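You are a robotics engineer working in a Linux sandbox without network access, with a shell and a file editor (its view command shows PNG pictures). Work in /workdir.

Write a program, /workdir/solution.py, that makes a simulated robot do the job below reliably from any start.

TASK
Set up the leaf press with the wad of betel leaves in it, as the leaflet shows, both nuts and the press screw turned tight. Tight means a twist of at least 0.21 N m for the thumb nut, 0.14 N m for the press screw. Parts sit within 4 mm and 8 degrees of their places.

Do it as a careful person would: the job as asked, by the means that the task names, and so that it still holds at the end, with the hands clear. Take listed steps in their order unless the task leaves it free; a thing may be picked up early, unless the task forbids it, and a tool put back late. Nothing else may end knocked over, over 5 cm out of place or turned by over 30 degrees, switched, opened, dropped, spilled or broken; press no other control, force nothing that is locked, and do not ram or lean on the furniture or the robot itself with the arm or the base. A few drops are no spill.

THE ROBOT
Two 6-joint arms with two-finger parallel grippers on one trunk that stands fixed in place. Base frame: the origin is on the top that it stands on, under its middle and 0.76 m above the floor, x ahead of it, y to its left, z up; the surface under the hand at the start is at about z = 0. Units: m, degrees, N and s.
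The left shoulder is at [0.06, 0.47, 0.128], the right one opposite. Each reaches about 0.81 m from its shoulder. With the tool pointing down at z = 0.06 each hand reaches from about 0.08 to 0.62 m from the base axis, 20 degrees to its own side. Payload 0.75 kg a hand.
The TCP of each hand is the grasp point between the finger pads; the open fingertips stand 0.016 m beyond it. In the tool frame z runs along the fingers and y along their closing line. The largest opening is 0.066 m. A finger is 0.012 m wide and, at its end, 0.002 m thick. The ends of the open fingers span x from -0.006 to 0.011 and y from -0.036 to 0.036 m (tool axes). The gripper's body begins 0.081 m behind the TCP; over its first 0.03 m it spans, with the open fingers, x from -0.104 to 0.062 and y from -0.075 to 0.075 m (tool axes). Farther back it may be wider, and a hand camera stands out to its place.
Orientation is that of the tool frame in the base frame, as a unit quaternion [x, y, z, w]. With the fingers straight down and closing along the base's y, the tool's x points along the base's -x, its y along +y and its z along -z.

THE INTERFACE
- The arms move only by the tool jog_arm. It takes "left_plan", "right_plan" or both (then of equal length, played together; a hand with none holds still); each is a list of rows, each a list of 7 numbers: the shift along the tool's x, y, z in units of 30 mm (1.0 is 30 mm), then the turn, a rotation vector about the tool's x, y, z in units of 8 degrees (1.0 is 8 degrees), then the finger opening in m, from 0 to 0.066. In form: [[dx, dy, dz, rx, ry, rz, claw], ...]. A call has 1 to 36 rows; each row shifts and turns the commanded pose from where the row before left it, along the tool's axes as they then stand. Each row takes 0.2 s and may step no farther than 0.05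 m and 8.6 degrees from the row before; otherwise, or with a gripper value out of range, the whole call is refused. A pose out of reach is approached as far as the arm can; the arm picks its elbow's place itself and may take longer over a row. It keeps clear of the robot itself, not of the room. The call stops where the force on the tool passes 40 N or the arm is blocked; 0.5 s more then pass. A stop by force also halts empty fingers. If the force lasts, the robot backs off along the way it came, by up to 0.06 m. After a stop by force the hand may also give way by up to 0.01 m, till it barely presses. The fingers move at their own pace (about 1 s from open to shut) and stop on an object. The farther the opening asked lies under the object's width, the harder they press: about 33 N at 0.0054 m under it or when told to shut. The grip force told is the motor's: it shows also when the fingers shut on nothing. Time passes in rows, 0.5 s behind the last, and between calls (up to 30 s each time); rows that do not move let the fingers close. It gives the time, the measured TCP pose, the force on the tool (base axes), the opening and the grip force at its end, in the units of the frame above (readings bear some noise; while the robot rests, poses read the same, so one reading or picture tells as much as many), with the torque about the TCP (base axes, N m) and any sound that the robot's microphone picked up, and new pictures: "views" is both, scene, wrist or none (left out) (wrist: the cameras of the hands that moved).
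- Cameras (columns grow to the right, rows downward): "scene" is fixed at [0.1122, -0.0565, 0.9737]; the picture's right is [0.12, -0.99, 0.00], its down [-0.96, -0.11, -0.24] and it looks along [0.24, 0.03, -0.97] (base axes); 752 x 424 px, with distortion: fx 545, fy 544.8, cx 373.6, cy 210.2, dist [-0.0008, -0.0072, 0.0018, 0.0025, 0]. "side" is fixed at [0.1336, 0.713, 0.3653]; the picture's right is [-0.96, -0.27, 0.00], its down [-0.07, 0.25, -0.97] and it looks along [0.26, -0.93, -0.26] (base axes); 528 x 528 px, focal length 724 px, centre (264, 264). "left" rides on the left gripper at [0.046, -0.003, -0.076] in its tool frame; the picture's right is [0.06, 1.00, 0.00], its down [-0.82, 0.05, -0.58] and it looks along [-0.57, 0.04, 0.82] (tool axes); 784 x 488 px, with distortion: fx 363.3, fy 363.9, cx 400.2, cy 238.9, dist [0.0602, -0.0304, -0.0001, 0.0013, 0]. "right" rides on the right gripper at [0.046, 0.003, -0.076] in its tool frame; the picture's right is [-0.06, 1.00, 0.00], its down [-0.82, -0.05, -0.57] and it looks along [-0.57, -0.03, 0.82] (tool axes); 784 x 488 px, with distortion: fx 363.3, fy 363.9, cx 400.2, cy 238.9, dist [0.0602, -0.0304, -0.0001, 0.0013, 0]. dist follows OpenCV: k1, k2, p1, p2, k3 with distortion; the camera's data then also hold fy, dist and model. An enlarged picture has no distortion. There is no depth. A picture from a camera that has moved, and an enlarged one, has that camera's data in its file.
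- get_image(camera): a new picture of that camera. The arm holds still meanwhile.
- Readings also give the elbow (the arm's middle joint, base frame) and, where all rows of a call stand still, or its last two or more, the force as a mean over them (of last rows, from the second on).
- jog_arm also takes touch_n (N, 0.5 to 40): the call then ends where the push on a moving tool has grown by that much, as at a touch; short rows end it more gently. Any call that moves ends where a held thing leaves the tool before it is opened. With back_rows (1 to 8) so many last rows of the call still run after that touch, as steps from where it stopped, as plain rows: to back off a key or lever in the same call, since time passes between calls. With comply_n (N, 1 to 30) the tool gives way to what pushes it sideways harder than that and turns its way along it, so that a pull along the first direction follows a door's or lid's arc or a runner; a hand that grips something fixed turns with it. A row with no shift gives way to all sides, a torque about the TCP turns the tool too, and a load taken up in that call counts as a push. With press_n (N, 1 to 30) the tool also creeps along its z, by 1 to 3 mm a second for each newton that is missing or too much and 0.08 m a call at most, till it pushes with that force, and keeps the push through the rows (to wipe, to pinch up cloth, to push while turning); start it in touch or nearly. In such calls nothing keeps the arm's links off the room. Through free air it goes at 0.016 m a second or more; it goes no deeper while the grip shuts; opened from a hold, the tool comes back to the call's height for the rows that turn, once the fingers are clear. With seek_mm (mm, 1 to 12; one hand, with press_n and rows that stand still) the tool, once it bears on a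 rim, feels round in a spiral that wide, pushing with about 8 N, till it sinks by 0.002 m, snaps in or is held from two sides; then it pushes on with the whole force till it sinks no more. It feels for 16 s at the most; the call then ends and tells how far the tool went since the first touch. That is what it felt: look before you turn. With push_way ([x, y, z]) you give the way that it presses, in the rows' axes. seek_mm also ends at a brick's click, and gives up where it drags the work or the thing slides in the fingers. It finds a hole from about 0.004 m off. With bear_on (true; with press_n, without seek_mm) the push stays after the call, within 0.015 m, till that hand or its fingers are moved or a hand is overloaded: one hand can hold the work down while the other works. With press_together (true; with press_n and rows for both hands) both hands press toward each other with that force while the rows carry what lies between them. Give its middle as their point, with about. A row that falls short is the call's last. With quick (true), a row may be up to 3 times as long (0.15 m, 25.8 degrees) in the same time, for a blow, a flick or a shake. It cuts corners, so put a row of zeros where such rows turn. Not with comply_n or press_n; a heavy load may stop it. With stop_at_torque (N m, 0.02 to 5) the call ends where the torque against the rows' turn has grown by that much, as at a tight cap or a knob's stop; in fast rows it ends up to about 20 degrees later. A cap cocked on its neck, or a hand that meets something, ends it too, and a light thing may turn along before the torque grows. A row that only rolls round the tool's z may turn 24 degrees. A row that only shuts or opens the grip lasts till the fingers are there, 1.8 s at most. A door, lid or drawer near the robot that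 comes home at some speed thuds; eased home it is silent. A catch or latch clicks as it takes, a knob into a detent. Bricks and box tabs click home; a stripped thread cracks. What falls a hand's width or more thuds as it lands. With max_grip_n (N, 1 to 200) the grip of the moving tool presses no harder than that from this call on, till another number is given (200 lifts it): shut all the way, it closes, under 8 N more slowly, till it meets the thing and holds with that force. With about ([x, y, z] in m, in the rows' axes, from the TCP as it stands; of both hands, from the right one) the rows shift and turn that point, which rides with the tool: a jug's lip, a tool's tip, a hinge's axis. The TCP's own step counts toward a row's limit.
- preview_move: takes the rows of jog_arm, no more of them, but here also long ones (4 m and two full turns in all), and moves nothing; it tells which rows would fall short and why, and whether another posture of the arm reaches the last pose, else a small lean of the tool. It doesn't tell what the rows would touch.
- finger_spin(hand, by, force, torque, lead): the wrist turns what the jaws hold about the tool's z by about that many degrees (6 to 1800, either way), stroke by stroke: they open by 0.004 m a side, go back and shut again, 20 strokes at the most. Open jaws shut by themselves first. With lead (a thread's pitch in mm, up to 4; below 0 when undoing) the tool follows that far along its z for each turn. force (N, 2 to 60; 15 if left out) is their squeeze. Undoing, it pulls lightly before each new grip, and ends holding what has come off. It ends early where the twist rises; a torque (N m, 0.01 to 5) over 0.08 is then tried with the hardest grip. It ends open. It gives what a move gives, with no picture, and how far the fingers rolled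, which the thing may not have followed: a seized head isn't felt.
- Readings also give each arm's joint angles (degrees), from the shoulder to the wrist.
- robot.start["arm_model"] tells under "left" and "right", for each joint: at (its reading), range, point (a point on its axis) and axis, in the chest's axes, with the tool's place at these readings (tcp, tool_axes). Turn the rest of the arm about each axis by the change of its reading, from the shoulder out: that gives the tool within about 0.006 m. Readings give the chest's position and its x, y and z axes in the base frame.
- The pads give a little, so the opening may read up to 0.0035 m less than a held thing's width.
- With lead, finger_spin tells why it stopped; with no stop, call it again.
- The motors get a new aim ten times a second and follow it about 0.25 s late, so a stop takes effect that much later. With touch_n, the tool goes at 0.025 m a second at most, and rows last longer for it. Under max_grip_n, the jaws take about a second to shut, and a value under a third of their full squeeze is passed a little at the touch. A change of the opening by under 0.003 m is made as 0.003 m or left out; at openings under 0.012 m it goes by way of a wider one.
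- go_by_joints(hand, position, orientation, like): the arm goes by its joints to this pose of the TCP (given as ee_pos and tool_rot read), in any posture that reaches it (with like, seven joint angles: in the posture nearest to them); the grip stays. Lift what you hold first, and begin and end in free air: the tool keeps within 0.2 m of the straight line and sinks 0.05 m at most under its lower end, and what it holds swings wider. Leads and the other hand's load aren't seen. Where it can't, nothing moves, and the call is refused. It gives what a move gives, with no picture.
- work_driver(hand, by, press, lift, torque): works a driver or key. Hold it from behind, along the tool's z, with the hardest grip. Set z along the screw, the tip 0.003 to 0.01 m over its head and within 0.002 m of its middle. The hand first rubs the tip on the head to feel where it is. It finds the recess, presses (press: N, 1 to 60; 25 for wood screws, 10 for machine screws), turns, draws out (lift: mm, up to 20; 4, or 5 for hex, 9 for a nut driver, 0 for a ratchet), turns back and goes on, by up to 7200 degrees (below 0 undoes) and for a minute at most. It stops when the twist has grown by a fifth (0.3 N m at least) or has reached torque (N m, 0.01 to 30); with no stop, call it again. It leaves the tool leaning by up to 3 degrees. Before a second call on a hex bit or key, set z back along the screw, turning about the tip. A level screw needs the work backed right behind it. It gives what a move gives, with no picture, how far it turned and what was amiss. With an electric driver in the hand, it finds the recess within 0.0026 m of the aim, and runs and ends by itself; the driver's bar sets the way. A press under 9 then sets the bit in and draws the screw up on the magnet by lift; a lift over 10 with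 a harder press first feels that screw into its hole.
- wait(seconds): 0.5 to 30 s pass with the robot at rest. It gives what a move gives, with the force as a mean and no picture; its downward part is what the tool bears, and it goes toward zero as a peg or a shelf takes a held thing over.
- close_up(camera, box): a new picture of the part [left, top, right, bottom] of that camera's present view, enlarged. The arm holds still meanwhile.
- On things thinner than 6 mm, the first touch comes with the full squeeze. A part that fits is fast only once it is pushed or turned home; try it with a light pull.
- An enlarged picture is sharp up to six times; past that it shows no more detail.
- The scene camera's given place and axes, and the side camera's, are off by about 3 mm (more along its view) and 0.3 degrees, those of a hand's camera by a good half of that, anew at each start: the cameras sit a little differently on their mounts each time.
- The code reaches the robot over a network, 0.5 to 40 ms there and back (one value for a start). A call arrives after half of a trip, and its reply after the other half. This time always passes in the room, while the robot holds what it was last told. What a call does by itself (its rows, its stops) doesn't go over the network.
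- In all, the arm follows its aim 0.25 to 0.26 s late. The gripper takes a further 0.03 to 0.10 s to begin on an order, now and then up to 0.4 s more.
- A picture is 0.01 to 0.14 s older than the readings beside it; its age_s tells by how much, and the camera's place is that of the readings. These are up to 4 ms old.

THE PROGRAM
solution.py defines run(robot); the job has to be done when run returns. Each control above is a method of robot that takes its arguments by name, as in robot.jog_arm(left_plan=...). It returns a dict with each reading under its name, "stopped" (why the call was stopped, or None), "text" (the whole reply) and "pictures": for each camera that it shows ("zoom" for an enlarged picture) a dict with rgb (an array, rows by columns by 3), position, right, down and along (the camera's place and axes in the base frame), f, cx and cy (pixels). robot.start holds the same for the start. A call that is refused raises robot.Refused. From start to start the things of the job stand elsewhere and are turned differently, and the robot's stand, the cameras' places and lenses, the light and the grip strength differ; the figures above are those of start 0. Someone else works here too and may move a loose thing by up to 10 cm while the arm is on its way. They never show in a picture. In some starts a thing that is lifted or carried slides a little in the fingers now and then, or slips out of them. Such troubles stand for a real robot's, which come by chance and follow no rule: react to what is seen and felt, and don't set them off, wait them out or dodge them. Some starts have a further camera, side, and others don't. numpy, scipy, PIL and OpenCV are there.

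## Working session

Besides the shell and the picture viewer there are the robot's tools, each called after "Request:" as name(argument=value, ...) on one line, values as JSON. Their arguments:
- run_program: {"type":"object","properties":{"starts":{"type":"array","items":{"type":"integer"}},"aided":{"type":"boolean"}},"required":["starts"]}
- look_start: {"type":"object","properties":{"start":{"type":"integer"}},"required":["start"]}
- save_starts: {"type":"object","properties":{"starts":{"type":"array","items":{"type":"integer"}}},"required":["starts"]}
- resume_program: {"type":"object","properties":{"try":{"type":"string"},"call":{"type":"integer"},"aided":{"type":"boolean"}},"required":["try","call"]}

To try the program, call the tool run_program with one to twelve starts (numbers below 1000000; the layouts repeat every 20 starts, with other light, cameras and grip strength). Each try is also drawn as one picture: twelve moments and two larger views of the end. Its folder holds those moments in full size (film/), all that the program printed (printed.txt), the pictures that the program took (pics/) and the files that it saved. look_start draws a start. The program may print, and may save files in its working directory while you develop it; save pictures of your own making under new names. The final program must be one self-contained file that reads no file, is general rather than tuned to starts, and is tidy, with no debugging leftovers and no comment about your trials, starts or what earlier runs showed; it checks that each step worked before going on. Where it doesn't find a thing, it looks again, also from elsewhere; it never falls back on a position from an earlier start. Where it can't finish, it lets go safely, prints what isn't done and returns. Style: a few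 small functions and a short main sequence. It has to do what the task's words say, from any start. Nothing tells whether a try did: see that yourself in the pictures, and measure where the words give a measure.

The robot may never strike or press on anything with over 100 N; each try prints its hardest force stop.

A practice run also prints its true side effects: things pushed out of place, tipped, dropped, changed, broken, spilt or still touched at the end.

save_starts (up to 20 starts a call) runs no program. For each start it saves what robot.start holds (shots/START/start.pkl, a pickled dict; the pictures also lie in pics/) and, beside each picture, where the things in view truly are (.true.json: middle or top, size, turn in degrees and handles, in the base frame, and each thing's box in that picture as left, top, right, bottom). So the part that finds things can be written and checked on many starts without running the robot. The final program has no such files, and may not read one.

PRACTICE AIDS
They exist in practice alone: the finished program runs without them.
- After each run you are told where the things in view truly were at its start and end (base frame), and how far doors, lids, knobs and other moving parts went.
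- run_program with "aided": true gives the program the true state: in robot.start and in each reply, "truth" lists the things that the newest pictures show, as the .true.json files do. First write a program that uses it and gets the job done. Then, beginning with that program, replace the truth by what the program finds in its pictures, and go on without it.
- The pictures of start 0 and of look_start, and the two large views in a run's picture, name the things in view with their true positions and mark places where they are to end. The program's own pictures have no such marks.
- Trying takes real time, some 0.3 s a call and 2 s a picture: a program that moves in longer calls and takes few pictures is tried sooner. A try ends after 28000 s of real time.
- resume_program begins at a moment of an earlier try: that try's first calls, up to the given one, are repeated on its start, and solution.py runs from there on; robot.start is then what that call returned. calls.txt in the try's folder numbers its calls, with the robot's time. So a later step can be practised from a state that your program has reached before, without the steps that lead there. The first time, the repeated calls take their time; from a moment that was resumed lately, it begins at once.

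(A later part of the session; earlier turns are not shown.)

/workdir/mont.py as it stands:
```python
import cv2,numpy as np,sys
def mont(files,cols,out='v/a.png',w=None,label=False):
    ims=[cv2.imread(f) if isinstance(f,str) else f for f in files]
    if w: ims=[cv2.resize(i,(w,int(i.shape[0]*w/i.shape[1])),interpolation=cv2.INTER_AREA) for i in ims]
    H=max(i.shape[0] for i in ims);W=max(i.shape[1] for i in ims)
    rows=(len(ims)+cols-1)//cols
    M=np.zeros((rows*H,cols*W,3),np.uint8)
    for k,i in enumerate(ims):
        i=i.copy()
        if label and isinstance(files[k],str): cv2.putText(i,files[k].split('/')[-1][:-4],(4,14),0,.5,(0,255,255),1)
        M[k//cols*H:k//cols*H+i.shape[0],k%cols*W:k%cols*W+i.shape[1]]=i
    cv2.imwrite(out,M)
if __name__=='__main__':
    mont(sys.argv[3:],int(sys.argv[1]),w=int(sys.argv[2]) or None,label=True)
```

```bash
cd /workdir && cat exp/trace.py exp/drop.py dev.py lg rs ed.py py; ls exp runs shots
```

```text
import pickle,time,sys,os,traceback
LOG=open('log.txt','w'); KEEP=[]; S=dict(calls=0,truth=[],bench=None,part=None,ease=None,t0=time.process_time())
np.set_printoptions(suppress=True,precision=1,linewidth=200,floatmode='fixed',sign=' ')
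NAMES={'leaf press frame':'frame','juice beaker':'beaker','strainer basket':'basket','betel leaf wad':'wad','piston':'piston','crossbar':'crossbar','thumb nut':'nut','press screw':'screw','strainer board':'blue board','crossbar board':'teal board'}
def log(*a): print(f"{S['calls']:3d}",*a,file=LOG,flush=True)
def v3(v): return '['+' '.join(f'{x:.1f}' for x in v)+']'
def fmt(T): return 'None' if T is None else f"{v3(T[:3,3]*1000)} t{np.degrees(np.arccos(np.clip(T[2,2],-1,1))):.0f} y{np.degrees(np.arctan2(T[1,0],T[0,0])):.0f}"
def fg(d): return v3(d[:3]*1000)+v3(np.degrees(d[3:]))
def truths(*only): return '; '.join(f"{NAMES[t['name']]} {[round(v*1000) for v in t['centre']]} y{t['yaw']:.0f} t{t.get('tilt',0):.0f}" for t in S['truth'] if NAMES.get(t['name']) in only)
class Proxy:
    def __init__(s,r): s.r=r; s.start=r.start; s.Refused=r.Refused
    def __getattr__(s,name):
        def call(**k):
            if S['calls']>S.get('cap',1100) or S.get('prints',0)>S.get('pcap',6): raise SystemError('dev cap')
            r=getattr(s.r,name)(**k); S['calls']+=1; S['clock']=r.get('clock',S.get('clock',0))
            if r.get('truth') and r.get('pictures'): S['truth']=r['truth']
            extra={a:b for a,b in r.items() if b and a not in('text','pictures','truth','clock') and not a.startswith(('left_','right_','chest')) and 'joints allow' not in a and not a.startswith(('stopped in','stops so far'))}
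            if name=='finger_spin' and not S.get('spun'): S['spun']=1; log(r['text'][-700:])
            if extra: log('   !',name,{a:b for a,b in k.items() if 'plan' not in a},extra)
            return r
        return call
def wrap(owner,name,after=None,before=None):
    f=owner[name] if isinstance(owner,dict) else getattr(owner,name)
    def g(*a,**k):
        caller=sys._getframe(1).f_code.co_name
        if caller=='<genexpr>': caller=sys._getframe(2).f_code.co_name
        m=before(*a,**k) if before else None
        r=f(*a,**k)
        if after: after(r,m,caller,*a,**k)
        return r
    if isinstance(owner,dict): owner[name]=g
    else: setattr(owner,name,g)
G=globals()
def after_look(v,b,c,arm,cloth):
    B=S['bench']; log('  look',arm.side[0],c,'learnt' if S.get('learnt') else 'NOT learnt',fg(gap(arm.tool,b)),'|',truths(S['part'].kind if S['part'] else '',*(['frame'] if c in('sits','grip') and S['part'].kind in THREADS else [])))
    KEEP.append(dict(call=S['calls'],side=arm.side,T=v.T,white=v.white,eye=arm.eye,width=arm.width,things=[(t.kind,t.T) for t in B.known()],held=arm.held and (arm.held.kind,arm.held.in_hand),truth=S['truth']))
wrap(Arm,'look',after_look,lambda arm,c:arm.tool)
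wrap(Arm,'learn',lambda r,*a:S.update(learnt=r))
FITS=[]
def after_fit(r,m,c,kind,tries,views,*a,**k):
    if c in('search','inspect'): FITS.append((r[1],fmt(r[0]))); return
    if c=='confirm' and (r[1]>.25 and np.linalg.norm(gap(r[0],tries[0])[:3])<.001 or r[2]<.3): return
    if c=='check_hand' and len(tries)>1 and np.linalg.norm(gap(r[0],tries[0])[:3])<.0015 and r[1]>.3: return
    log('   fit',c,kind,f'{r[1]:.2f}/{r[2]:.2f}',fg(gap(r[0],tries[0])),'loose'*(len(tries)>1))
def fits():
    best=sorted(FITS,reverse=True); FITS.clear(); return ' '.join(f'{s:.2f}' for s,_ in best[:4])+(' best '+best[0][1] if best else '')
wrap(Bench,'search',lambda r,m,c,B,t,*a,**k:(log('   search',c,t.kind,fits(),'-> None'*(r is None)),FITS.extend(m)),lambda *a,**k:(FITS[:],FITS.clear())[0])
wrap(G,'best_fit',after_fit)
def lean(T): return f"lean {np.degrees(np.arctan2(-T[0,2]*0+np.hypot(T[0,2],T[1,2]),-T[2,2])):.0f} h{apply(T,UP*TIPS)[2]*1000:.0f}"
wrap(G,'route',lambda r,m,c,arms,room,th:log(' route',th.kind,r[0].side,lean(r[1].T),'SEAT' if r[2] is th.seat else 'stand '+fmt(r[2].T),f'{time.process_time()-m:.1f}s'),lambda *a:time.process_time())
def ease_before(arm,goal,way=-UP,point=(0,0,.02),**k): S['ease']=(goal,point,way,[]); return S['calls']
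def ease_after(r,m,c,arm,goal,way=-UP,point=(0,0,.02),**k):
    steps=S['ease'][3]; S['ease']=None
    log('  ease',f'left {r*1000:.1f}',fg(gap(goal@pose(p=point),arm.tool@pose(p=point))),' '.join(steps))
wrap(Arm,'ease',ease_after,ease_before)
def play_after(r,m,c,arm,rows,**k):
    if S['ease']:
        goal,point,way,steps=S['ease']; d=gap(goal@pose(p=point),arm.tool@pose(p=point))[:3]; l=d@way
        steps.append(f'{l*1000:.1f}/{np.linalg.norm(d-l*way)*1000:.1f}/{arm.force[2]:.0f}')
wrap(Arm,'play',play_after)
wrap(Arm,'travel',lambda r,m,c,arm,goal,room:log('  travel',arm.side[0],c,v3(goal[:3,3]*1000),f'tilt {np.degrees(np.arccos(min(1,-goal[2,2]))):.0f} miss',fg(gap(goal,arm.tool))))
wrap(Arm,'fingers',lambda r,m,c,arm,o,f=None:log('  fingers',c,f'{o*1000:.0f} -> {arm.width*1000:.1f}',arm.reply[arm.side+'_finger_force'],fg(gap(arm.tool,m))),lambda arm,*a:arm.tool)
wrap(Arm,'seek',lambda r,m,c,arm:log('  seek moved',fg(gap(arm.tool,m))),lambda arm:arm.tool)
wrap(Bench,'inspect',lambda r,m,c,B,p:log(' inspect',p.kind,fits(),'lost:',[q.kind for q in B.parts if q.T is None]))
wrap(Bench,'survey',lambda r,m,c,B:log(' survey',c,truths(*NAMES.values())))
wrap(Arm,'roll',lambda r,m,c,arm,a,**k:log('  roll',c,f'{np.degrees(a):.0f} J6 {np.degrees(arm.q[5]):.1f} twist {arm.twist:.2f} w{arm.width*1000:.1f} F',v3(arm.force),v3((arm.tool-m)[:3,3]*1000),'STOP'*r),lambda arm,*a,**k:arm.tool)
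wrap(G,'sits',lambda r,m,c,B,p:log(' sits',p.kind,r))
class Pick(pickle.Pickler):
    def persistent_id(s,o):
        if isinstance(o,Proxy): return 'robot'
        if isinstance(o,type) and G.get(o.__name__) is o and o.__name__!='Rotation': return 'class:'+o.__name__
        if isinstance(o,Shape): return 'shape:'+[k for k,v in SHAPES.items() if v is o][0]
        if isinstance(o,Cloth) and not getattr(s,'all',0): return 'cloth'
        if isinstance(o,View): o.slopes=o.greens=None
def thaw(path,robot,cloth=None):
    class Un(pickle.Unpickler):
        def persistent_load(s,i): return robot if i=='robot' else cloth if i=='cloth' else G[i[6:]] if i.startswith('class') else SHAPES[i[6:]]
    return Un(open(path,'rb')).load()
def checkpoint(B):
    if not os.path.exists('cloth.pkl'):
        p=Pick(open('cloth.pkl','wb')); p.all=1; p.dump((B.cloth,B.scene))
    C=copy.copy(B); C.scene=C.before=None
    for a in B.arms: a.reply=None
    for t in B.parts:
        if t.seated: t.views=[]
    Pick(open(f"ck{S['calls']}.pkl",'wb')).dump(C)
def mount_before(B,p):
    S['part']=p; checkpoint(B); log('=== MOUNT',p.kind,f"t {S.get('clock',0):.0f}",f"cpu {time.process_time()-S['t0']:.0f}s")
wrap(G,'mount',None,mount_before)
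wrap(G,'tighten',None,lambda B,p:(checkpoint(B),log('=== TIGHTEN',p.kind)))
_print=print
def print(*a,**k):
    if 'file' not in k: log('PRINT',*a); S['prints']=S.get('prints',0)+1
    _print(*a,**k)
RESUME=None
_run=run; _init=Bench.__init__; _begin=Bench.begin; _steps=steps
def run(robot):
    robot=Proxy(robot)
    def init(B,r):
        S['bench']=B
        if not RESUME: return _init(B,r)
        cloth,scene=thaw(f'/workdir/runs/{RESUME[0]}/cloth.pkl',r)
        B.__dict__.update(thaw(f'/workdir/runs/{RESUME[0]}/ck{RESUME[1]}.pkl',r,cloth).__dict__); B.scene=scene; S['calls']=RESUME[1]
        Bench.begin=lambda B:None
        G['steps']=lambda B:[p for p in _steps(B) if not p.seated]
    Bench.__init__=init
    try: _run(robot)
    except SystemError: log('DEV CAP'); _print('dev cap')
    except Exception:
        log(traceback.format_exc()); raise
    finally: pickle.dump(KEEP,open('keep.pkl','wb')); log('END',f"cpu {time.process_time()-S['t0']:.0f}s mem",__import__('resource').getrusage(0).ru_maxrss//1024)
RESUME=('025_start20',92)
VARS=[dict(a=1,force=3,then=1),dict(b=1,force=1,ends=.013),dict(c=1,force=1,wider=.0035),dict(d=1,force=1,ends=.003)]
def mount(bench,wad):
    S['part']=wad; S['pcap']=99; S['cap']=2000; arm=bench.arms[0]; out=open('drops.txt','w')
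    spot=np.array([.33,.135,.008]); bad=0
    tw=lambda:[t for t in S['truth'] if 'wad' in t['name']][0]
    for n in range(13*len(VARS)):
        v=VARS[n%len(VARS)]; ends=v.get('ends',.0075)
        GRIPS['wad']=(v.get('force',4),[(0.033,0.048,ends+.0035,0.0035,(0,15,-15)),(0.033,0.048,0.009,0.004,TURNING[:8])])
        try:
            bench.find(wad)
            if abs(wad.T[2,2])<.9:
                log('ON ITS SIDE'); pick(bench,wad); put(bench,bench.busy,Place(pose(p=spot))); bench.find(wad)
            if wad.T[2,2]<0: wad.T=wad.T@pose(turn_y(np.pi),(0,0,.0177))
            g=grasps('wad')[v.get('lean',0) if n else 1]
            clasp(arm,wad,g,approach(bench,arm,wad,g))
            arm.held,wad.in_hand,wad.T=wad,inv(arm.tool)@wad.T,None
            bench.check_hand(carried=False); arm.go(lifted(arm.tool,.045))
            T=downward(-np.pi/2,(0,0,0))@pose(g.T[:3,:3].T@DOWN).T@pose(rot([np.radians(v.get('roll',-.5)),0,0]))@wad.in_hand; T[:3,3]=spot+UP*.04
            arm.travel(lifted(T,.008)@inv(wad.in_hand),bench.room()); arm.look(bench.cloth); arm.ease(T@inv(wad.in_hand)); arm.look(bench.cloth)
            a=tw(); w=arm.width; H=apply(wad.in_hand,UP*.009)
            if 'then' in v: arm.fingers(0,v['then'])
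            if v.get('relax',1): arm.relax()
            else: arm.play(arm.still(8))
            F=arm.reply['left_finger_force']; arm.held=None; T0=arm.tool; arm.fingers(arm.width+v.get('wider',.01)); mv=gap(arm.tool,T0)[:3]@T0[:3,:3]; arm.look(bench.cloth); b=tw()
            d=(np.array(b['centre'])-a['centre'])*1000
            _print(list(v)[0],n,f'roll {np.degrees(T0[2,1]):.1f} lean {np.degrees(T0[2,0]):.1f} F{F} w{w*1000:.1f} z{H[2]*1000:.0f}','t',a['tilt'],'>',b['tilt'],'moved',v3((d@arm.tool[:3,:3])[:2]),file=out,flush=True)
            arm.fingers(.048); wad.T=pose(p=np.array(b['centre'])+(.004,-.009,-.009))
        except Trouble as e:
            _print(v,n,'trouble',e,file=out,flush=True); back_off(bench); bad+=1
            if bad>5: break
    raise SystemError
import sys,pickle,json,glob,time,os
for f in sorted(glob.glob('/workdir/src/[a-y]_*.py')): exec(compile(open(f).read(),f,'exec'))
from mont import mont
np.set_printoptions(suppress=True,precision=2,linewidth=200,floatmode='fixed',sign=' ')
def draw(v,items,z=2,crop=False,txt=None):
    im=cv2.resize(v.rgb[:,:,::-1],None,fx=z,fy=z,interpolation=cv2.INTER_CUBIC)
    for sh,T in items:
        P,_=sh.edges(apply(inv(T),v.T[:3,3]),max(.0012,5/z*np.linalg.norm(T[:3,3]-v.T[:3,3])/v.K[0,0]))
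        uv=(v.project(apply(T,P))+.5)*z-.5
        for p in np.round(uv).astype(int):
            if 0<=p[0]<im.shape[1]-1 and 0<=p[1]<im.shape[0]-1: im[p[1]:p[1]+2,p[0]:p[0]+2]=(255,0,255)
    if crop:
        c=(uv.min(0)+uv.max(0))/2; h=int((uv.max(0)-uv.min(0)).max()*.58)+4
        im=cv2.getRectSubPix(im,(2*h,2*h),(float(int(c[0])+.5),float(int(c[1])+.5)))
        im=cv2.resize(im,(crop,crop),interpolation=cv2.INTER_AREA)
    if txt: cv2.putText(im,txt,(3,14),0,.45,(0,255,255),1)
    return im
def Rz(a): return rot([0,0,np.radians(a)])
def load(path):
    def un(o):
        if isinstance(o,(tuple,list)) and len(o)==2 and isinstance(o[0],str) and o[0]=='view':
            v=View.__new__(View); v.slopes=v.greens=None; v.__dict__.update(o[1]); v.white=getattr(v,'white',None) if hasattr(v,'white') else grey_of(v.rgb); return v
        if isinstance(o,(list,tuple)): return [un(x) for x in o]
        if isinstance(o,dict): return {k:un(v) for k,v in o.items()}
        return o
    return un(pickle.load(open(path,'rb')))
def looks(run):
    """(keep entry, View) for each hand look of a traced run"""
    K=pickle.load(open(f'/workdir/runs/{run}/keep.pkl','rb'))
    fs=[f for f in sorted(glob.glob(f'/workdir/runs/{run}/pics/*.json'),key=lambda f:int(os.path.basename(f).split('_')[0])) if f.endswith(('left.json','right.json')) and not os.path.basename(f).startswith('000')]
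    fs=fs[-len(K):] if len(fs)>len(K) else fs
    for k,f in zip(K,fs):
        def get(k=k,f=f):
            pic=json.load(open(f)); pic['rgb']=cv2.imread(f[:-4]+'png')[:,:,::-1]
            v=View(pic,k['white']); fi=Fingers(k['width'])
            for piece in fi.both(Fingers.WEDGE)+fi.both(Fingers.ROOT): v.cover(piece,3,k['eye'])
            v.T=k['T']; return v
        yield k,get
NAMES={'leaf press frame':'frame','juice beaker':'beaker','strainer basket':'basket','betel leaf wad':'wad','piston':'piston','crossbar':'crossbar','thumb nut':'nut','press screw':'screw','strainer board':'blue board','crossbar board':'teal board'}
def pic(f):
    p=json.load(open(f[:-4]+'.json' if f.endswith('.png') else f)); p['rgb']=cv2.imread(f.rsplit('.',1)[0]+'.png')[:,:,::-1]; return p
def surveys(run):
    """list of [whole, zooms...] per survey"""
    fs=sorted(glob.glob(f'/workdir/runs/{run}/pics/*.json'),key=lambda f:int(os.path.basename(f).split('_')[0])); out=[]; white=None
    for f in fs:
        b=os.path.basename(f)
        if b.startswith('000') or 'true' in b: continue
        if b.endswith('scene.json'): out.append([f])
        elif b.endswith('zoom.json'): out[-1].append(f)
    return out
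def views_of(fs,white=None):
    w=View(pic(fs[0]),white); return [w]+[View(pic(f),w.white) for f in fs[1:]]
def fake_bench(views):
    B=Bench.__new__(Bench); B.arms=[]; B.boards=[Thing("blue board"),Thing("teal board")]; B.frame=Thing('frame')
    B.parts=[Thing(k) for k in ("crossbar","basket","beaker","piston","wad","screw","nut","nut")]; B.scene=views
    for b in B.boards: b.T=find_board(b.kind,views[1:] or views)
    B.frame.T=B.search(B.frame,views); return B
def truth0(start): return json.load(open(f'/workdir/shots/{start%20}/pics/000_scene.true.json'))['things']
def fmt(T): return 'None' if T is None else f"{np.round(T[:3,3]*1000,1)} t{np.degrees(np.arccos(np.clip(T[2,2],-1,1))):.0f}"
#!/bin/bash
# usage: lg run from to
grep -v "! jog_arm {[^}]*} {\"[a-z]* joints allow a turn about the tool's z of\": \[[-0-9., ]*\]}$" /workdir/runs/$1/log.txt | awk -v a=${2:-0} -v b=${3:-99999} '$1+0>=a && $1+0<=b' | grep -v "${SKIP:-zzzz}" | sed "s/\"[a-z]* joints allow a turn about the tool's z of\": \[[-0-9., ]*\]//" | cut -c1-${W:-230}
#!/bin/bash
# usage: rs run call   (build for resume)
cd /workdir; echo "RESUME=('$1',$2)" > /tmp/resume.py; ./build.sh exp/trace.py /tmp/resume.py
def sub(f,a,b,n=1):
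    p='/workdir/src/'+f+'.py' if '/' not in f else '/workdir/'+f; s=open(p).read()
    assert s.count(a)>=1,(f,'missing',a[:60]); assert n!=1 or s.count(a)==1,(f,'many',a[:60])
    open(p,'w').write(s.replace(a,b))
#!/bin/bash
cd /workdir; PYTHONPATH=/workdir:$PYTHONPATH exec python3 "$@"
exp:
body.py
calib.py
collect.py
common.py
drop.py
phys.py
phys2.py
phys_job.py
servo.py
servo2.py
servo3.py
t1.py
trace.py
w1.py
x1.py
xbase.py

runs:
002_start3
003_start0
003_start8
004_start0
005_start0
006_start20
006_start21
006_start22
006_start23
006_start24
006_start25
006_start26
006_start27
006_start28
006_start29
007_start23
008_start23
009_start23
010_start3
011_start3
012_start3
013_start23
014_start23
015_start23
016_start23
016_start24
016_start25
017_start25
018_start21
018_start24
018_start25
019_start21
020_start21
021_start21
022_start21
023_start21
023_start23
023_start24
023_start25
023_start27
023_start28
024_start25
025_start20
025_start22
025_start26
025_start33
025_start36
025_start37
026_start20
027_start20
028_start20
029_start20
030_start20
031_start20

shots:
0
1
10
11
12
13
14
15
16
17
18
19
2
3
4
5
6
7
8
9
```

View /workdir/start0/pics/000_scene.png

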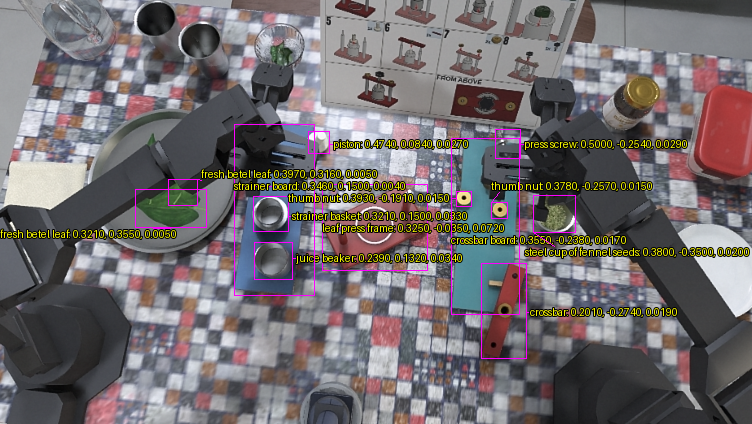

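```bash
cd /workdir && cat t_stud.py t_hist.py mont.py; ls runs/025_start20 | head -40; W=200 SKIP="travel" ./lg 025_start20 0 200
```

```text
from dev import *
class Detail:
    lobed=np.inf
    def __init__(s,shape,c,r): s.shape,s.middle,s.r=shape,c,r
    def edges(s,eye,sp):
        P,t=s.shape.edges(eye,sp/2); k=np.linalg.norm(P-s.middle,axis=1)<s.r; return P[k],t[k]
ims=[]; E=[]
for run in ['025_start%d'%i for i in (20,22,26,33)]+['023_start%d'%i for i in (21,23,24,25,27,28)]:
    for k,get in looks(run):
        if not k['held'] or k['held'][0]!='nut': continue
        tool=k['T']@inv(k['eye']); N=tool@k['held'][1]
        if N[2,3]<.14: continue
        F=[T for a,T in k['things'] if a=='frame'][0]; sx=np.sign(apply(inv(F),N[:3,3])[0]); c=np.array([.062*sx,0,.135])
        if np.linalg.norm((apply(F,c)-N[:3,3])[:2])>.01: continue
        v=get(); others=[(SHAPES[a],T) for a,T in k['things'] if a in('crossbar','nut')]+[(SHAPES['nut'],N)]
        F1,s1,g1=best_fit('frame',[F],[v],others,ON_TABLE)
        F2,s2,g2=fit(Detail(SHAPES['frame'],c,.012),F1,[v],np.array([.003,.003,1e-4,1e-4,1e-4,1e-4]),(.001,.0005,.0003,.0002),others)
        tn=min([np.array(t['centre']) for t in k['truth'] if t['name']=='thumb nut'],key=lambda p:np.linalg.norm(p-N[:3,3]))
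        tf=[t for t in k['truth'] if t['name']=='leaf press frame']
        if not tf: continue
        a=np.radians(tf[0]['yaw']); st=min([np.array(tf[0]['centre'][:2])+s*.062*np.array([np.cos(a),np.sin(a)]) for s in(1,-1)],key=lambda p:np.linalg.norm(p-tn[:2]))
        m=apply(N,UP*.007)[:2]; true=tn[:2]-st
        e1,e2=((m-apply(X,c)[:2]-true)*1000 for X in(F1,F2))
        E.append((np.linalg.norm(e1),np.linalg.norm(e2),s2,g2))
        print(run,k['call'],f'h{N[2,3]*1000-143:.0f} lean{np.degrees(np.arccos(-tool[2,2])):.0f} glob {s1:.2f}/{g1:.2f}',e1.round(1),f'loc {s2:.2f}/{g2:.2f}',e2.round(1))
        if run in('025_start33','023_start23','025_start20'):
            im=draw(v,[(Detail(SHAPES['frame'],c,.012),F1)],z=3); p=(v.project(apply(F1,c))*3).astype(int)
            ims.append(cv2.getRectSubPix(im,(400,400),(float(p[0]),float(p[1]+60))))
print(np.sqrt((np.array(E)**2).mean(0)))
mont(ims[:12],4)
from dev import *
run=sys.argv[1]; last={}
for k in pickle.load(open(f'runs/{run}/keep.pkl','rb')):
    seen={}
    for t in k['truth']:
        n=NAMES.get(t['name'],t['name'])
        if len(sys.argv)>2 and not any(a in n for a in sys.argv[2:]): continue
        c=np.array(t['centre']); L=last.setdefault(n,[])
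        if not any(np.linalg.norm(c-o)<.004 for o in L):
            L.append(c); print(k['call'],n,[round(x*1000) for x in c],'y',t.get('yaw'),'t',t.get('tilt'))
import cv2,numpy as np,sys
def mont(files,cols,out='v/a.png',w=None,label=False):
    ims=[cv2.imread(f) if isinstance(f,str) else f for f in files]
    if w: ims=[cv2.resize(i,(w,int(i.shape[0]*w/i.shape[1])),interpolation=cv2.INTER_AREA) for i in ims]
    H=max(i.shape[0] for i in ims);W=max(i.shape[1] for i in ims)
    rows=(len(ims)+cols-1)//cols
    M=np.zeros((rows*H,cols*W,3),np.uint8)
    for k,i in enumerate(ims):
        i=i.copy()
        if label and isinstance(files[k],str): cv2.putText(i,files[k].split('/')[-1][:-4],(4,14),0,.5,(0,255,255),1)
        M[k//cols*H:k//cols*H+i.shape[0],k%cols*W:k%cols*W+i.shape[1]]=i
    cv2.imwrite(out,M)
if __name__=='__main__':
    mont(sys.argv[3:],int(sys.argv[1]),w=int(sys.argv[2]) or None,label=True)
calls.txt
ck139.pkl
ck259.pkl
ck295.pkl
ck336.pkl
ck436.pkl
ck473.pkl
ck49.pkl
ck586.pkl
ck627.pkl
ck730.pkl
ck9.pkl
ck92.pkl
cloth.pkl
film
film.png
keep.pkl
log.txt
pics
printed.txt
solution.py
  9    search survey frame 0.53 0.12 0.09 0.08 best [328.3 -44.4 -0.0] t0 y122 
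  9  survey begin frame [325, -35, 72] y-57 t0; beaker [239, 132, 34] y110 t0; basket [321, 149, 33] y-89 t0; wad [485, 177, 17] y10 t0; piston [474, 84, 27] y63 t16; crossbar [200, -274, 19] y168 t9;
  9    search begin crossbar 0.61 0.23 0.22 0.07 best [203.9 -285.6 2.9] t7 y167 
  9    search begin basket 0.75 0.29 0.16 0.13 best [324.9 139.7 7.9] t1 y0 
  9    search begin beaker 0.50 0.23 0.21 0.20 best [241.7 120.9 4.7] t3 y0 
  9    search begin piston 0.53 0.15 0.10 0.10 best [477.9 80.5 3.5] t16 y-0 
  9    search begin wad 0.24 0.13 0.12 0.06 best [488.4 168.0 5.7] t0 y-0 
  9    search begin screw 0.42 0.25 0.23 0.18 best [531.1 -251.7 29.9] t90 y-69 
  9    search begin nut 0.75 0.73 0.29 0.29 best [396.6 -200.8 6.1] t2 y0 
  9    search begin nut 0.73 0.29 0.29 0.22 best [381.3 -267.3 6.1] t3 y0 
  9 === MOUNT beaker t 9 cpu 23s
 11   look l look_at learnt [6.2 -1.5 -0.9][0.9 2.4 -3.8] | beaker [239, 132, 34] y110 t0
 13   look l look_at learnt [-0.0 -0.2 0.5][-0.1 0.0 0.1] | beaker [239, 132, 34] y110 t0
 15   look l look_at learnt [-0.3 -0.7 -0.3][-0.1 -0.1 0.1] | beaker [239, 132, 34] y110 t0
 15  inspect beaker 0.48 0.48 0.48 0.18 best [243.9 123.4 7.2] t1 y-1 lost: []
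 15  route beaker left lean 0 h38 SEAT 0.3s
 17   look l approach learnt [0.0 0.4 -0.1][0.1 -0.0 -0.0] | beaker [239, 132, 34] y110 t0
 17    fit approach beaker 0.55/1.00 [-0.3 -1.1 -0.8][-1.6 0.3 -0.2] 
 27   ease left -0.2 [0.4 -0.3 0.2][0.1 -0.0 0.0] 29.3/0.9/2 24.2/0.8/2 18.2/0.5/2 12.9/0.5/2 6.5/0.4/2 1.6/0.8/2 -1.4/1.4/2 6.8/1.3/-3 2.1/0.3/3 -0.2/0.5/3
 29   fingers clasp 0 -> 56.7 12.5 [0.5 0.0 -0.0][0.1 -0.1 -0.2]
 30   look l check_hand learnt [0.1 0.1 -0.0][-0.0 -0.0 0.0] | beaker [239, 132, 34] y110 t0
 30    fit check_hand beaker 0.50/0.87 [0.3 -0.3 0.0][0.0 0.2 0.0] 
 31  route beaker left lean 0 h38 SEAT 0.0s
 33   look l check_hand learnt [0.3 0.5 0.2][0.1 0.1 -0.1] | beaker [325, -34, 76] y32 t0
 33    fit check_hand beaker 0.40/0.87 [0.1 0.2 -0.0][-0.2 0.0 -0.0] 
 35   ease left -3.4 [-0.8 -1.8 3.4][-0.9 -0.2 -0.2] 7.9/1.1/2 -3.4/2.0/-0
 36   look l check_hand learnt [-0.2 -0.0 0.0][-0.0 0.0 -0.0] | beaker [325, -34, 56] y32 t1
 36    fit check_hand beaker 0.44/0.87 [-0.1 0.0 -0.0][-0.1 -0.1 -0.0] 
 38   ease left 0.1 [-0.3 -0.3 -0.1][0.1 0.1 -0.2] 2.3/0.7/1 0.1/0.4/0
 43   ease left 3.0 [0.5 0.3 -3.0][0.2 0.2 -0.2] 4.6/0.6/0 3.3/0.3/4 3.8/1.5/-0 3.1/0.6/5 3.0/0.5/8
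 45   fingers let_go 66 -> 66.0 0.0 [0.1 -0.2 0.1][-0.0 -0.1 0.0]
 47   look l sits learnt [0.1 0.1 -0.3][0.0 -0.0 -0.0] | beaker [325, -36, 42] y32 t0
 49   look l look_at learnt [0.3 0.1 -0.0][0.0 -0.0 0.1] | beaker [325, -36, 42] y32 t0
 49    fit sits beaker 0.51/1.00 [-0.1 0.7 -0.6][0.7 0.6 -0.1] 
 49  sits beaker True
 49 === MOUNT basket t 83 cpu 33s
 51   look l look_at learnt [-0.1 -0.4 0.1][-0.1 -0.0 -0.0] | basket [321, 149, 33] y-89 t0
 53   look l look_at learnt [0.1 0.1 0.1][-0.0 0.0 -0.1] | basket [321, 149, 33] y-89 t0
 53    fit confirm piston 0.61/0.71 [1.4 -2.4 -0.1][-0.4 -0.1 -0.0] 
 53  inspect basket 0.53 0.53 0.53 0.26 best [324.9 139.9 7.6] t0 y-1 lost: []
 53  route basket left lean 15 h36 SEAT 0.2s
 55   look l approach learnt [-0.0 0.0 0.1][0.0 0.0 -0.0] | basket [321, 149, 33] y-89 t0
 55    fit approach basket 0.69/1.00 [0.2 0.1 -0.3][0.0 0.0 0.1] 
 64   ease left -0.7 [1.0 0.3 1.0][-0.2 -0.1 0.1] 28.1/0.3/3 23.0/0.3/2 17.1/0.8/3 12.0/0.5/2 5.9/1.0/3 0.8/1.7/2 7.2/1.6/-3 2.1/0.6/2 -0.7/1.3/2
 66   fingers clasp 0 -> 47.1 12.7 [0.1 0.0 -0.4][0.0 0.0 -0.1]
 67   look l check_hand learnt [0.2 0.0 0.1][-0.0 -0.0 0.0] | basket [321, 150, 33] y-89 t0
 67    fit check_hand basket 0.60/0.81 [0.3 -0.9 0.0][0.3 -0.1 0.2] 
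 68  route basket left lean 15 h35 SEAT 0.0s
 70   look l check_hand learnt [-0.5 0.1 -0.7][0.1 0.1 0.0] | basket [322, -35, 121] y-166 t0
 70    fit check_hand basket 0.63/0.81 [0.1 -0.0 0.0][0.1 0.2 0.1] 
 73   ease left -1.5 [-0.2 -0.7 1.5][-0.1 -0.0 0.1] 8.3/0.6/3 1.1/0.3/1 -1.5/0.8/2
 74   look l check_hand learnt [-0.1 0.0 0.4][-0.0 0.0 0.0] | basket [325, -35, 104] y-165 t0
 74    fit check_hand basket 0.63/0.81 [-0.2 0.0 -0.0][-0.0 -0.2 -0.0] 
 76   ease left -1.9 [-0.3 -0.3 1.9][-0.0 -0.1 0.0] 3.3/1.7/2 -1.9/0.4/2
 78   ease left 0.3 [0.5 0.6 -0.3][0.2 0.0 0.2] 2.4/1.2/1 0.3/0.8/1
 86   ease left 3.2 [-1.3 1.8 -3.2][0.5 0.4 0.5] 27.0/1.2/2 22.1/0.5/0 17.1/0.6/2 11.5/0.1/2 4.4/0.2/3 3.6/1.0/6 3.5/1.6/6 3.2/2.2/9
 88   fingers let_go 57 -> 57.0 0.0 [0.1 0.3 -1.0][0.1 -0.0 0.0]
 90   look l sits learnt [-0.0 -0.0 -0.6][0.0 0.0 -0.1] | basket [326, -37, 63] y-166 t0
 92   look l look_at learnt [0.4 0.0 -0.1][-0.0 -0.1 0.0] | basket [326, -37, 63] y-166 t0
 92    fit confirm frame 0.41/0.74 [-1.3 -0.9 0.0][-0.0 0.0 -1.2] 
 92    fit sits basket 0.63/1.00 [2.5 -0.0 -0.7][0.2 -0.2 0.0] 
 92  sits basket True
 92 === MOUNT wad t 134 cpu 42s
 94   look l look_at learnt [-0.3 -0.6 0.2][-0.0 0.0 0.0] | wad [485, 177, 17] y10 t0
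 96   look l look_at learnt [0.2 0.2 0.4][-0.0 -0.1 0.1] | wad [485, 177, 17] y10 t0
 96    fit confirm blue board 0.54/0.58 [-1.7 -0.4 -0.1][0.0 0.0 -0.1] 
 96    fit confirm piston 0.58/1.00 [-1.6 1.9 1.4][0.5 0.5 -0.1] 
 96  inspect wad 0.39 0.39 0.39 0.30 best [488.2 168.1 6.9] t0 y-1 lost: []
 96  route wad left lean 15 h8 SEAT 0.2s
 98   look l approach learnt [-0.2 -0.1 -0.2][0.0 0.0 -0.0] | wad [485, 177, 17] y10 t0
 98    fit approach wad 0.40/1.00 [0.6 -1.3 -1.4][-0.0 0.0 -0.1] 
113   ease left -0.1 [1.3 -0.0 0.2][0.1 -0.3 0.1] 29.2/0.6/2 23.2/0.5/3 16.8/0.3/3 11.7/0.3/2 4.0/1.0/3 2.3/1.9/1 -1.2/2.2/3 3.8/2.0/-5 3.4/2.6/0 1.8/1.8/1 -0.9/1.4/0 1.1/3.8/-2 3.6/2.4/1 1.5/1.3/3 -0
115   fingers clasp 0 -> 31.9 4.2 [0.3 -1.6 0.3][-0.5 -0.2 0.1]
116   look l check_hand learnt [-0.0 0.2 -0.1][0.0 0.0 0.0] | wad [482, 177, 17] y11 t0
116    fit check_hand wad 0.33/0.80 [-2.2 -2.0 4.2][-0.0 -0.0 0.0] loose
116    fit check_hand wad 0.33/0.71 [-0.8 -2.9 0.0][-0.0 0.0 -0.0] 
117  route wad left lean 16 h8 SEAT 0.0s
119   look l check_hand learnt [0.1 0.5 -0.1][0.1 -0.1 -0.1] | wad [321, -36, 126] y6 t0
119    fit check_hand wad 0.41/0.71 [0.0 0.2 0.0][-0.0 0.0 0.0] 
119    fit confirm basket 0.53/0.66 [1.5 -1.1 -0.1][-0.0 0.0 -0.1] 
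122   ease left -1.2 [-1.3 0.1 1.2][-0.1 0.2 -0.1] 8.9/0.4/2 2.4/0.7/0 -1.2/1.3/1
123   look l check_hand learnt [-0.1 0.1 0.0][-0.0 0.0 0.1] | wad [328, -37, 107] y7 t0
123    fit check_hand wad 0.43/0.72 [0.1 0.1 0.0][-0.0 0.0 0.0] 
131   ease left 0.8 [-0.4 0.1 -0.8][0.1 -0.0 -0.2] 3.7/0.7/1 -0.1/1.3/2 5.6/0.9/-4 -0.0/1.1/2 6.8/0.7/-3 2.0/0.6/3 1.4/0.2/2 0.8/0.4/4
133   ease left -2.7 [0.5 -0.5 2.7][-0.3 -0.2 0.2] 3.2/1.0/2 -2.7/0.7/-0
135   fingers let_go 42 -> 41.8 0.0 [0.1 0.1 0.1][-0.0 0.0 -0.0]
137   look l sits learnt [0.0 -0.2 -0.2][-0.0 -0.0 0.0] | wad [329, -37, 59] y146 t140
139   look l look_at learnt [-0.7 0.5 -0.7][0.2 0.0 -0.1] | wad [329, -37, 59] y146 t140
139    fit sits wad 0.32/0.74 [2.2 -1.3 2.8][0.0 -0.0 0.1] 
139  sits wad True
139 === MOUNT piston t 185 cpu 50s
141   look l look_at learnt [0.3 -0.6 0.8][-0.2 -0.1 0.1] | piston [474, 84, 27] y63 t16
143   look l look_at learnt [0.1 0.3 -0.0][0.0 0.0 0.1] | piston [474, 84, 27] y63 t16
143  inspect piston 0.60 0.60 0.60 0.14 best [477.7 80.4 4.7] t16 y-1 lost: []
143  route piston left lean 15 h33 SEAT 0.3s
145   look l approach learnt [0.1 0.2 -0.1][0.1 -0.0 -0.1] | piston [501, 33, 22] y59 t0
145    fit approach piston 0.12/1.00 [2.0 -6.4 -5.8][-1.5 -1.4 -0.4] 
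145 PRINT Trying again: the piston isn't where it was.
147   fingers back_off 42 -> 41.8 0.1 [-0.3 0.2 2.8][-0.0 0.0 0.1]
150   look l look_at learnt [0.1 -0.2 -0.3][0.0 -0.0 0.1] | piston [501, 33, 22] y59 t0
152   look l look_at learnt [-0.3 0.0 0.2][-0.0 0.0 -0.1] | piston [501, 33, 22] y59 t0
152  inspect piston 0.19 0.19 0.17 0.15 best [503.7 68.6 6.2] t26 y2 lost: ['piston']
160    search survey frame 0.38 0.13 0.12 0.09 best [328.1 -48.3 0.0] t0 y123 
160  survey sightings frame [325, -35, 72] y-57 t0; beaker [325, -36, 42] y31 t0; basket [326, -37, 63] y-166 t0; wad [329, -37, 59] y146 t140; piston [501, 33, 22] y59 t0; crossbar [200, -274, 19] y1
160    search sightings piston 0.51 0.22 0.16 0.15 best [505.3 22.5 1.5] t9 y-0 
162   look l look_at learnt [0.5 0.3 0.3][-0.0 -0.0 0.1] | piston [501, 33, 22] y59 t0
164   look l look_at learnt [-0.7 -0.0 -0.1][0.0 0.1 -0.0] | piston [501, 33, 22] y59 t0
164  inspect piston 0.54 0.54 0.54 0.16 best [505.1 23.0 -0.3] t0 y-1 lost: []
164  route piston left lean 15 h33 SEAT 0.2s
166   look l approach learnt [0.2 0.1 -0.2][0.0 -0.0 0.0] | piston [501, 33, 22] y59 t0
166    fit approach piston 0.63/1.00 [0.4 -0.4 -2.0][0.3 0.6 -0.0] 
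178   ease left -1.2 [1.4 0.4 1.5][-0.0 -0.2 0.1] 27.8/2.6/2 23.7/2.9/-1 14.6/2.5/3 10.7/1.7/-1 -1.0/3.9/1 8.2/1.3/-3 3.2/1.2/2 -3.7/3.8/-0 3.7/2.0/0 8.3/5.1/1 3.4/1.7/0 -1.2/1.7/2
180   fingers clasp 0 -> 15.2 8.8 [-0.2 -0.1 -1.9][0.0 -0.0 0.0]
181   look l check_hand learnt [-0.1 0.2 0.2][0.0 0.0 -0.0] | piston [500, 32, 23] y60 t0
181    fit check_hand piston 0.44/0.74 [-0.2 -1.0 0.0][0.3 -0.1 -0.2] 
182  route piston left lean 14 h33 SEAT 0.0s
184   look l check_hand learnt [0.4 0.1 -0.0][0.0 -0.0 -0.0] | piston [323, -39, 131] y57 t2
184    fit check_hand piston 0.54/0.73 [-0.0 0.1 0.0][-0.3 -0.1 0.2] 
184    fit confirm basket 0.54/0.46 [0.1 4.1 -0.0][0.0 -0.0 -0.0] 
188   ease left 0.6 [0.9 1.3 -0.6][0.3 -0.2 0.1] 3.6/2.9/2 1.4/1.5/2 5.4/0.1/-4 0.6/1.6/2
189   look l check_hand learnt [0.1 0.0 0.8][-0.0 -0.1 -0.0] | piston [325, -37, 123] y57 t0
189    fit check_hand piston 0.51/0.74 [0.1 -0.0 0.0][0.1 0.2 -0.1] 
194   ease left 0.8 [-0.5 -0.2 -0.8][0.0 0.1 0.5] 3.4/0.1/2 2.6/1.4/1 -1.1/1.7/-0 4.8/1.6/-3 0.8/0.6/2
198   ease left -0.2 [0.5 0.6 0.2][0.1 0.2 -0.1] 2.6/0.7/2 2.2/0.9/3 2.0/0.7/2 -0.2/0.8/3
```

```bash
cd /workdir && for r in runs/023_* runs/024_* runs/025_*; do echo "== $r"; awk '/=== MOUNT/{p=$4} /seek moved/{print p, $0; getline; print "    ", $0; getline; print "    ",$0}' $r/log.txt | cut -c1-200; done 2>/dev/null | head -70
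```

```text
== runs/023_start21
== runs/023_start23
== runs/023_start24
== runs/023_start25
== runs/023_start27
== runs/023_start28
== runs/024_start25
== runs/025_start20
crossbar 288   seek moved [0.4 -2.4 -26.0][0.7 -0.6 -0.2]
     288   ease left -23.3 [-0.5 2.3 23.3][-0.8 1.0 0.1] 
     289   ease left 2.6 [-0.5 2.3 -2.6][-0.8 1.0 0.1] 2.6/2.3/7
== runs/025_start22
crossbar 268   seek moved [-1.3 2.1 -7.7][0.2 -0.7 -0.9]
     268   ease left -4.4 [0.6 -1.4 4.4][-0.3 1.0 1.0] 
     273   ease left 1.9 [1.6 -1.3 -1.9][-0.7 1.1 0.9] 15.7/2.5/1 8.4/2.0/3 5.0/2.2/3 2.0/2.1/7 1.9/2.0/10
screw 637   seek moved [4.0 -4.1 -20.2][1.3 0.1 0.3]
     637   ease left -9.8 [-3.8 3.9 9.8][-2.4 0.1 -0.7] 
     638   ease left 3.9 [-4.2 3.9 -3.9][-2.8 -0.1 -0.7] 3.9/5.7/6
== runs/025_start26
nut 433   seek moved [-0.7 2.3 -12.9][1.9 -0.4 -0.2]
     433   ease left -9.8 [1.5 -2.7 9.8][-2.2 0.6 -0.2] 
     433   ease left -0.8 [1.5 -2.7 0.8][-2.2 0.6 -0.2] 
== runs/025_start33
== runs/025_start36
== runs/025_start37
```

```bash
cd /workdir && for r in runs/023_* runs/025_*; do echo "== $r"; grep -h "fit sits \(nut\|screw\|piston\|crossbar\)\| sits .* False" $r/log.txt | cut -c1-120 | head -12; done
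```

```text
== runs/023_start21
165    fit sits piston 0.54/0.69 [1.7 -1.2 1.7][-0.4 -0.1 0.0] 
209    fit sits crossbar 0.71/0.79 [0.5 0.1 -1.3][-0.2 0.1 -0.2] 
358    fit sits nut 0.70/0.91 [-0.3 0.5 -1.4][1.0 0.7 0.0] 
561    fit sits nut 0.67/0.91 [0.4 1.0 -1.7][0.6 0.4 0.0] 
== runs/023_start23
163    fit sits piston 0.55/0.67 [1.0 -0.1 0.8][0.0 -0.2 0.0] 
209    fit sits crossbar 0.51/0.74 [-0.9 0.3 -0.5][-0.3 0.5 -0.4] 
== runs/023_start24
193    fit sits piston 0.55/0.64 [-0.9 -0.5 0.0][0.1 -0.1 -0.0] 
276    fit sits crossbar 0.57/0.75 [-0.1 -0.3 -1.3][-0.1 -0.6 -0.1] 
410    fit sits nut 0.47/0.95 [-0.0 -0.2 -0.8][-0.2 0.3 -0.1] 
538    fit sits nut 0.25/0.78 [2.5 -5.4 -5.6][-5.8 1.6 -0.1] 
538  sits nut False
562    fit sits nut 0.53/0.95 [-0.3 0.0 0.0][0.5 0.2 -0.1] 
== runs/023_start25
168    fit sits piston 0.62/0.66 [0.1 0.3 0.2][-0.0 -0.2 0.0] 
211    fit sits crossbar 0.57/0.72 [-0.1 0.2 -0.5][1.3 -1.6 -0.4] 
== runs/023_start27
166    fit sits piston 0.29/0.65 [-0.8 -2.0 -0.2][-0.4 0.2 -0.0] 
204    fit sits crossbar 0.57/0.73 [0.4 -0.7 -0.5][-0.7 0.2 -0.3] 
339    fit sits nut 0.60/0.95 [-3.3 -4.0 0.2][-0.3 0.0 0.0] 
339  sits nut False
525    fit sits nut 0.64/0.91 [-0.2 0.4 -1.5][1.1 -0.3 -0.0] 
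711    fit sits nut 0.52/0.91 [-1.2 -1.1 0.0][-2.1 0.2 0.1] 
== runs/023_start28
162    fit sits piston 0.52/0.88 [0.4 -1.4 -0.7][-0.0 0.3 0.0] 
211    fit sits crossbar 0.55/0.73 [0.6 0.1 -2.5][-0.6 -0.2 0.1] 
440    fit sits nut 0.56/0.89 [0.2 -0.6 -1.2][-0.6 -0.5 -0.0] 
== runs/025_start20
210    fit sits piston 0.47/0.63 [-0.8 -5.8 0.6][-0.3 0.5 -0.0] 
210  sits piston False
217    fit sits piston 0.46/0.73 [-1.5 -6.0 0.0][-0.2 0.5 -0.0] 
217  sits piston False
259    fit sits piston 0.53/0.69 [2.1 1.7 1.2][0.0 0.1 -0.1] 
295    fit sits crossbar 0.61/0.96 [-1.1 -0.0 -1.4][-0.5 0.2 -0.1] 
436    fit sits nut 0.59/0.93 [-0.3 0.3 -0.2][-0.0 -0.8 0.1] 
586    fit sits nut 0.53/0.94 [0.3 -0.4 1.7][0.8 1.4 -0.0] 
726    fit sits screw 0.38/1.00 [-0.9 -0.6 4.0][0.5 -0.6 -5.5] 
726  sits screw False
761    fit sits screw 0.29/1.00 [-0.5 0.5 0.5][1.2 1.3 -8.9] 
== runs/025_start22
230    fit sits piston 0.47/0.60 [-2.3 -0.8 1.8][0.1 0.5 -0.1] 
279    fit sits crossbar 0.60/0.96 [0.1 0.4 -1.3][-0.4 0.8 -0.8] 
428    fit sits nut 0.73/0.96 [-0.5 0.2 0.2][0.8 -0.2 -0.0] 
603    fit sits nut 0.60/0.93 [-0.3 -0.2 -0.4][0.7 1.5 0.2] 
== runs/025_start26
164  sits wad False
216    fit sits piston 0.37/0.78 [1.0 -0.5 1.3][-0.4 0.1 -0.1] 
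259    fit sits crossbar 0.47/0.90 [0.4 1.3 -0.2][-0.3 0.8 0.3] 
401    fit sits nut 0.62/0.95 [-0.9 -0.5 -0.0][-0.5 -1.0 0.3] 
562    fit sits nut 0.45/0.96 [0.4 0.3 2.1][-1.1 9.4 0.2] 
562  sits nut False
624    fit sits nut 0.65/0.99 [-0.4 -0.1 0.4][0.4 -0.2 0.2] 
832    fit sits screw 0.32/1.00 [-1.0 0.7 3.8][-1.3 0.5 15.8] 
832  sits screw False
869    fit sits screw 0.29/1.00 [-0.8 0.6 4.4][2.0 0.6 13.5] 
869  sits screw False
900    fit sits screw 0.29/1.00 [-0.9 0.1 4.2][1.8 0.7 12.8] 
== runs/025_start33
186    fit sits piston 0.40/0.94 [1.1 -1.0 1.5][0.2 0.1 -0.2] 
229    fit sits crossbar 0.56/0.95 [1.0 0.3 -0.8][-0.4 -0.0 -0.1] 
416    fit sits nut 0.44/0.90 [-0.6 -1.7 -0.4][-3.6 7.7 0.4] 
416  sits nut False
456    fit sits nut 0.44/0.97 [0.4 -0.7 1.1][1.1 7.8 0.1] 
456  sits nut False
496    fit sits nut 0.46/0.97 [0.8 -0.9 1.9][0.6 7.3 0.1] 
496  sits nut False
603    fit sits nut 0.44/0.97 [0.5 -0.8 1.4][0.9 7.8 0.0] 
603  sits nut False
642    fit sits nut 0.43/0.97 [0.2 -0.8 1.0][0.2 7.0 0.2] 
642  sits nut False
== runs/025_start36
== runs/025_start37
131  sits wad False
140  sits wad False
195    fit sits piston 0.64/0.96 [1.1 -0.0 1.6][0.1 0.0 -0.2] 
```

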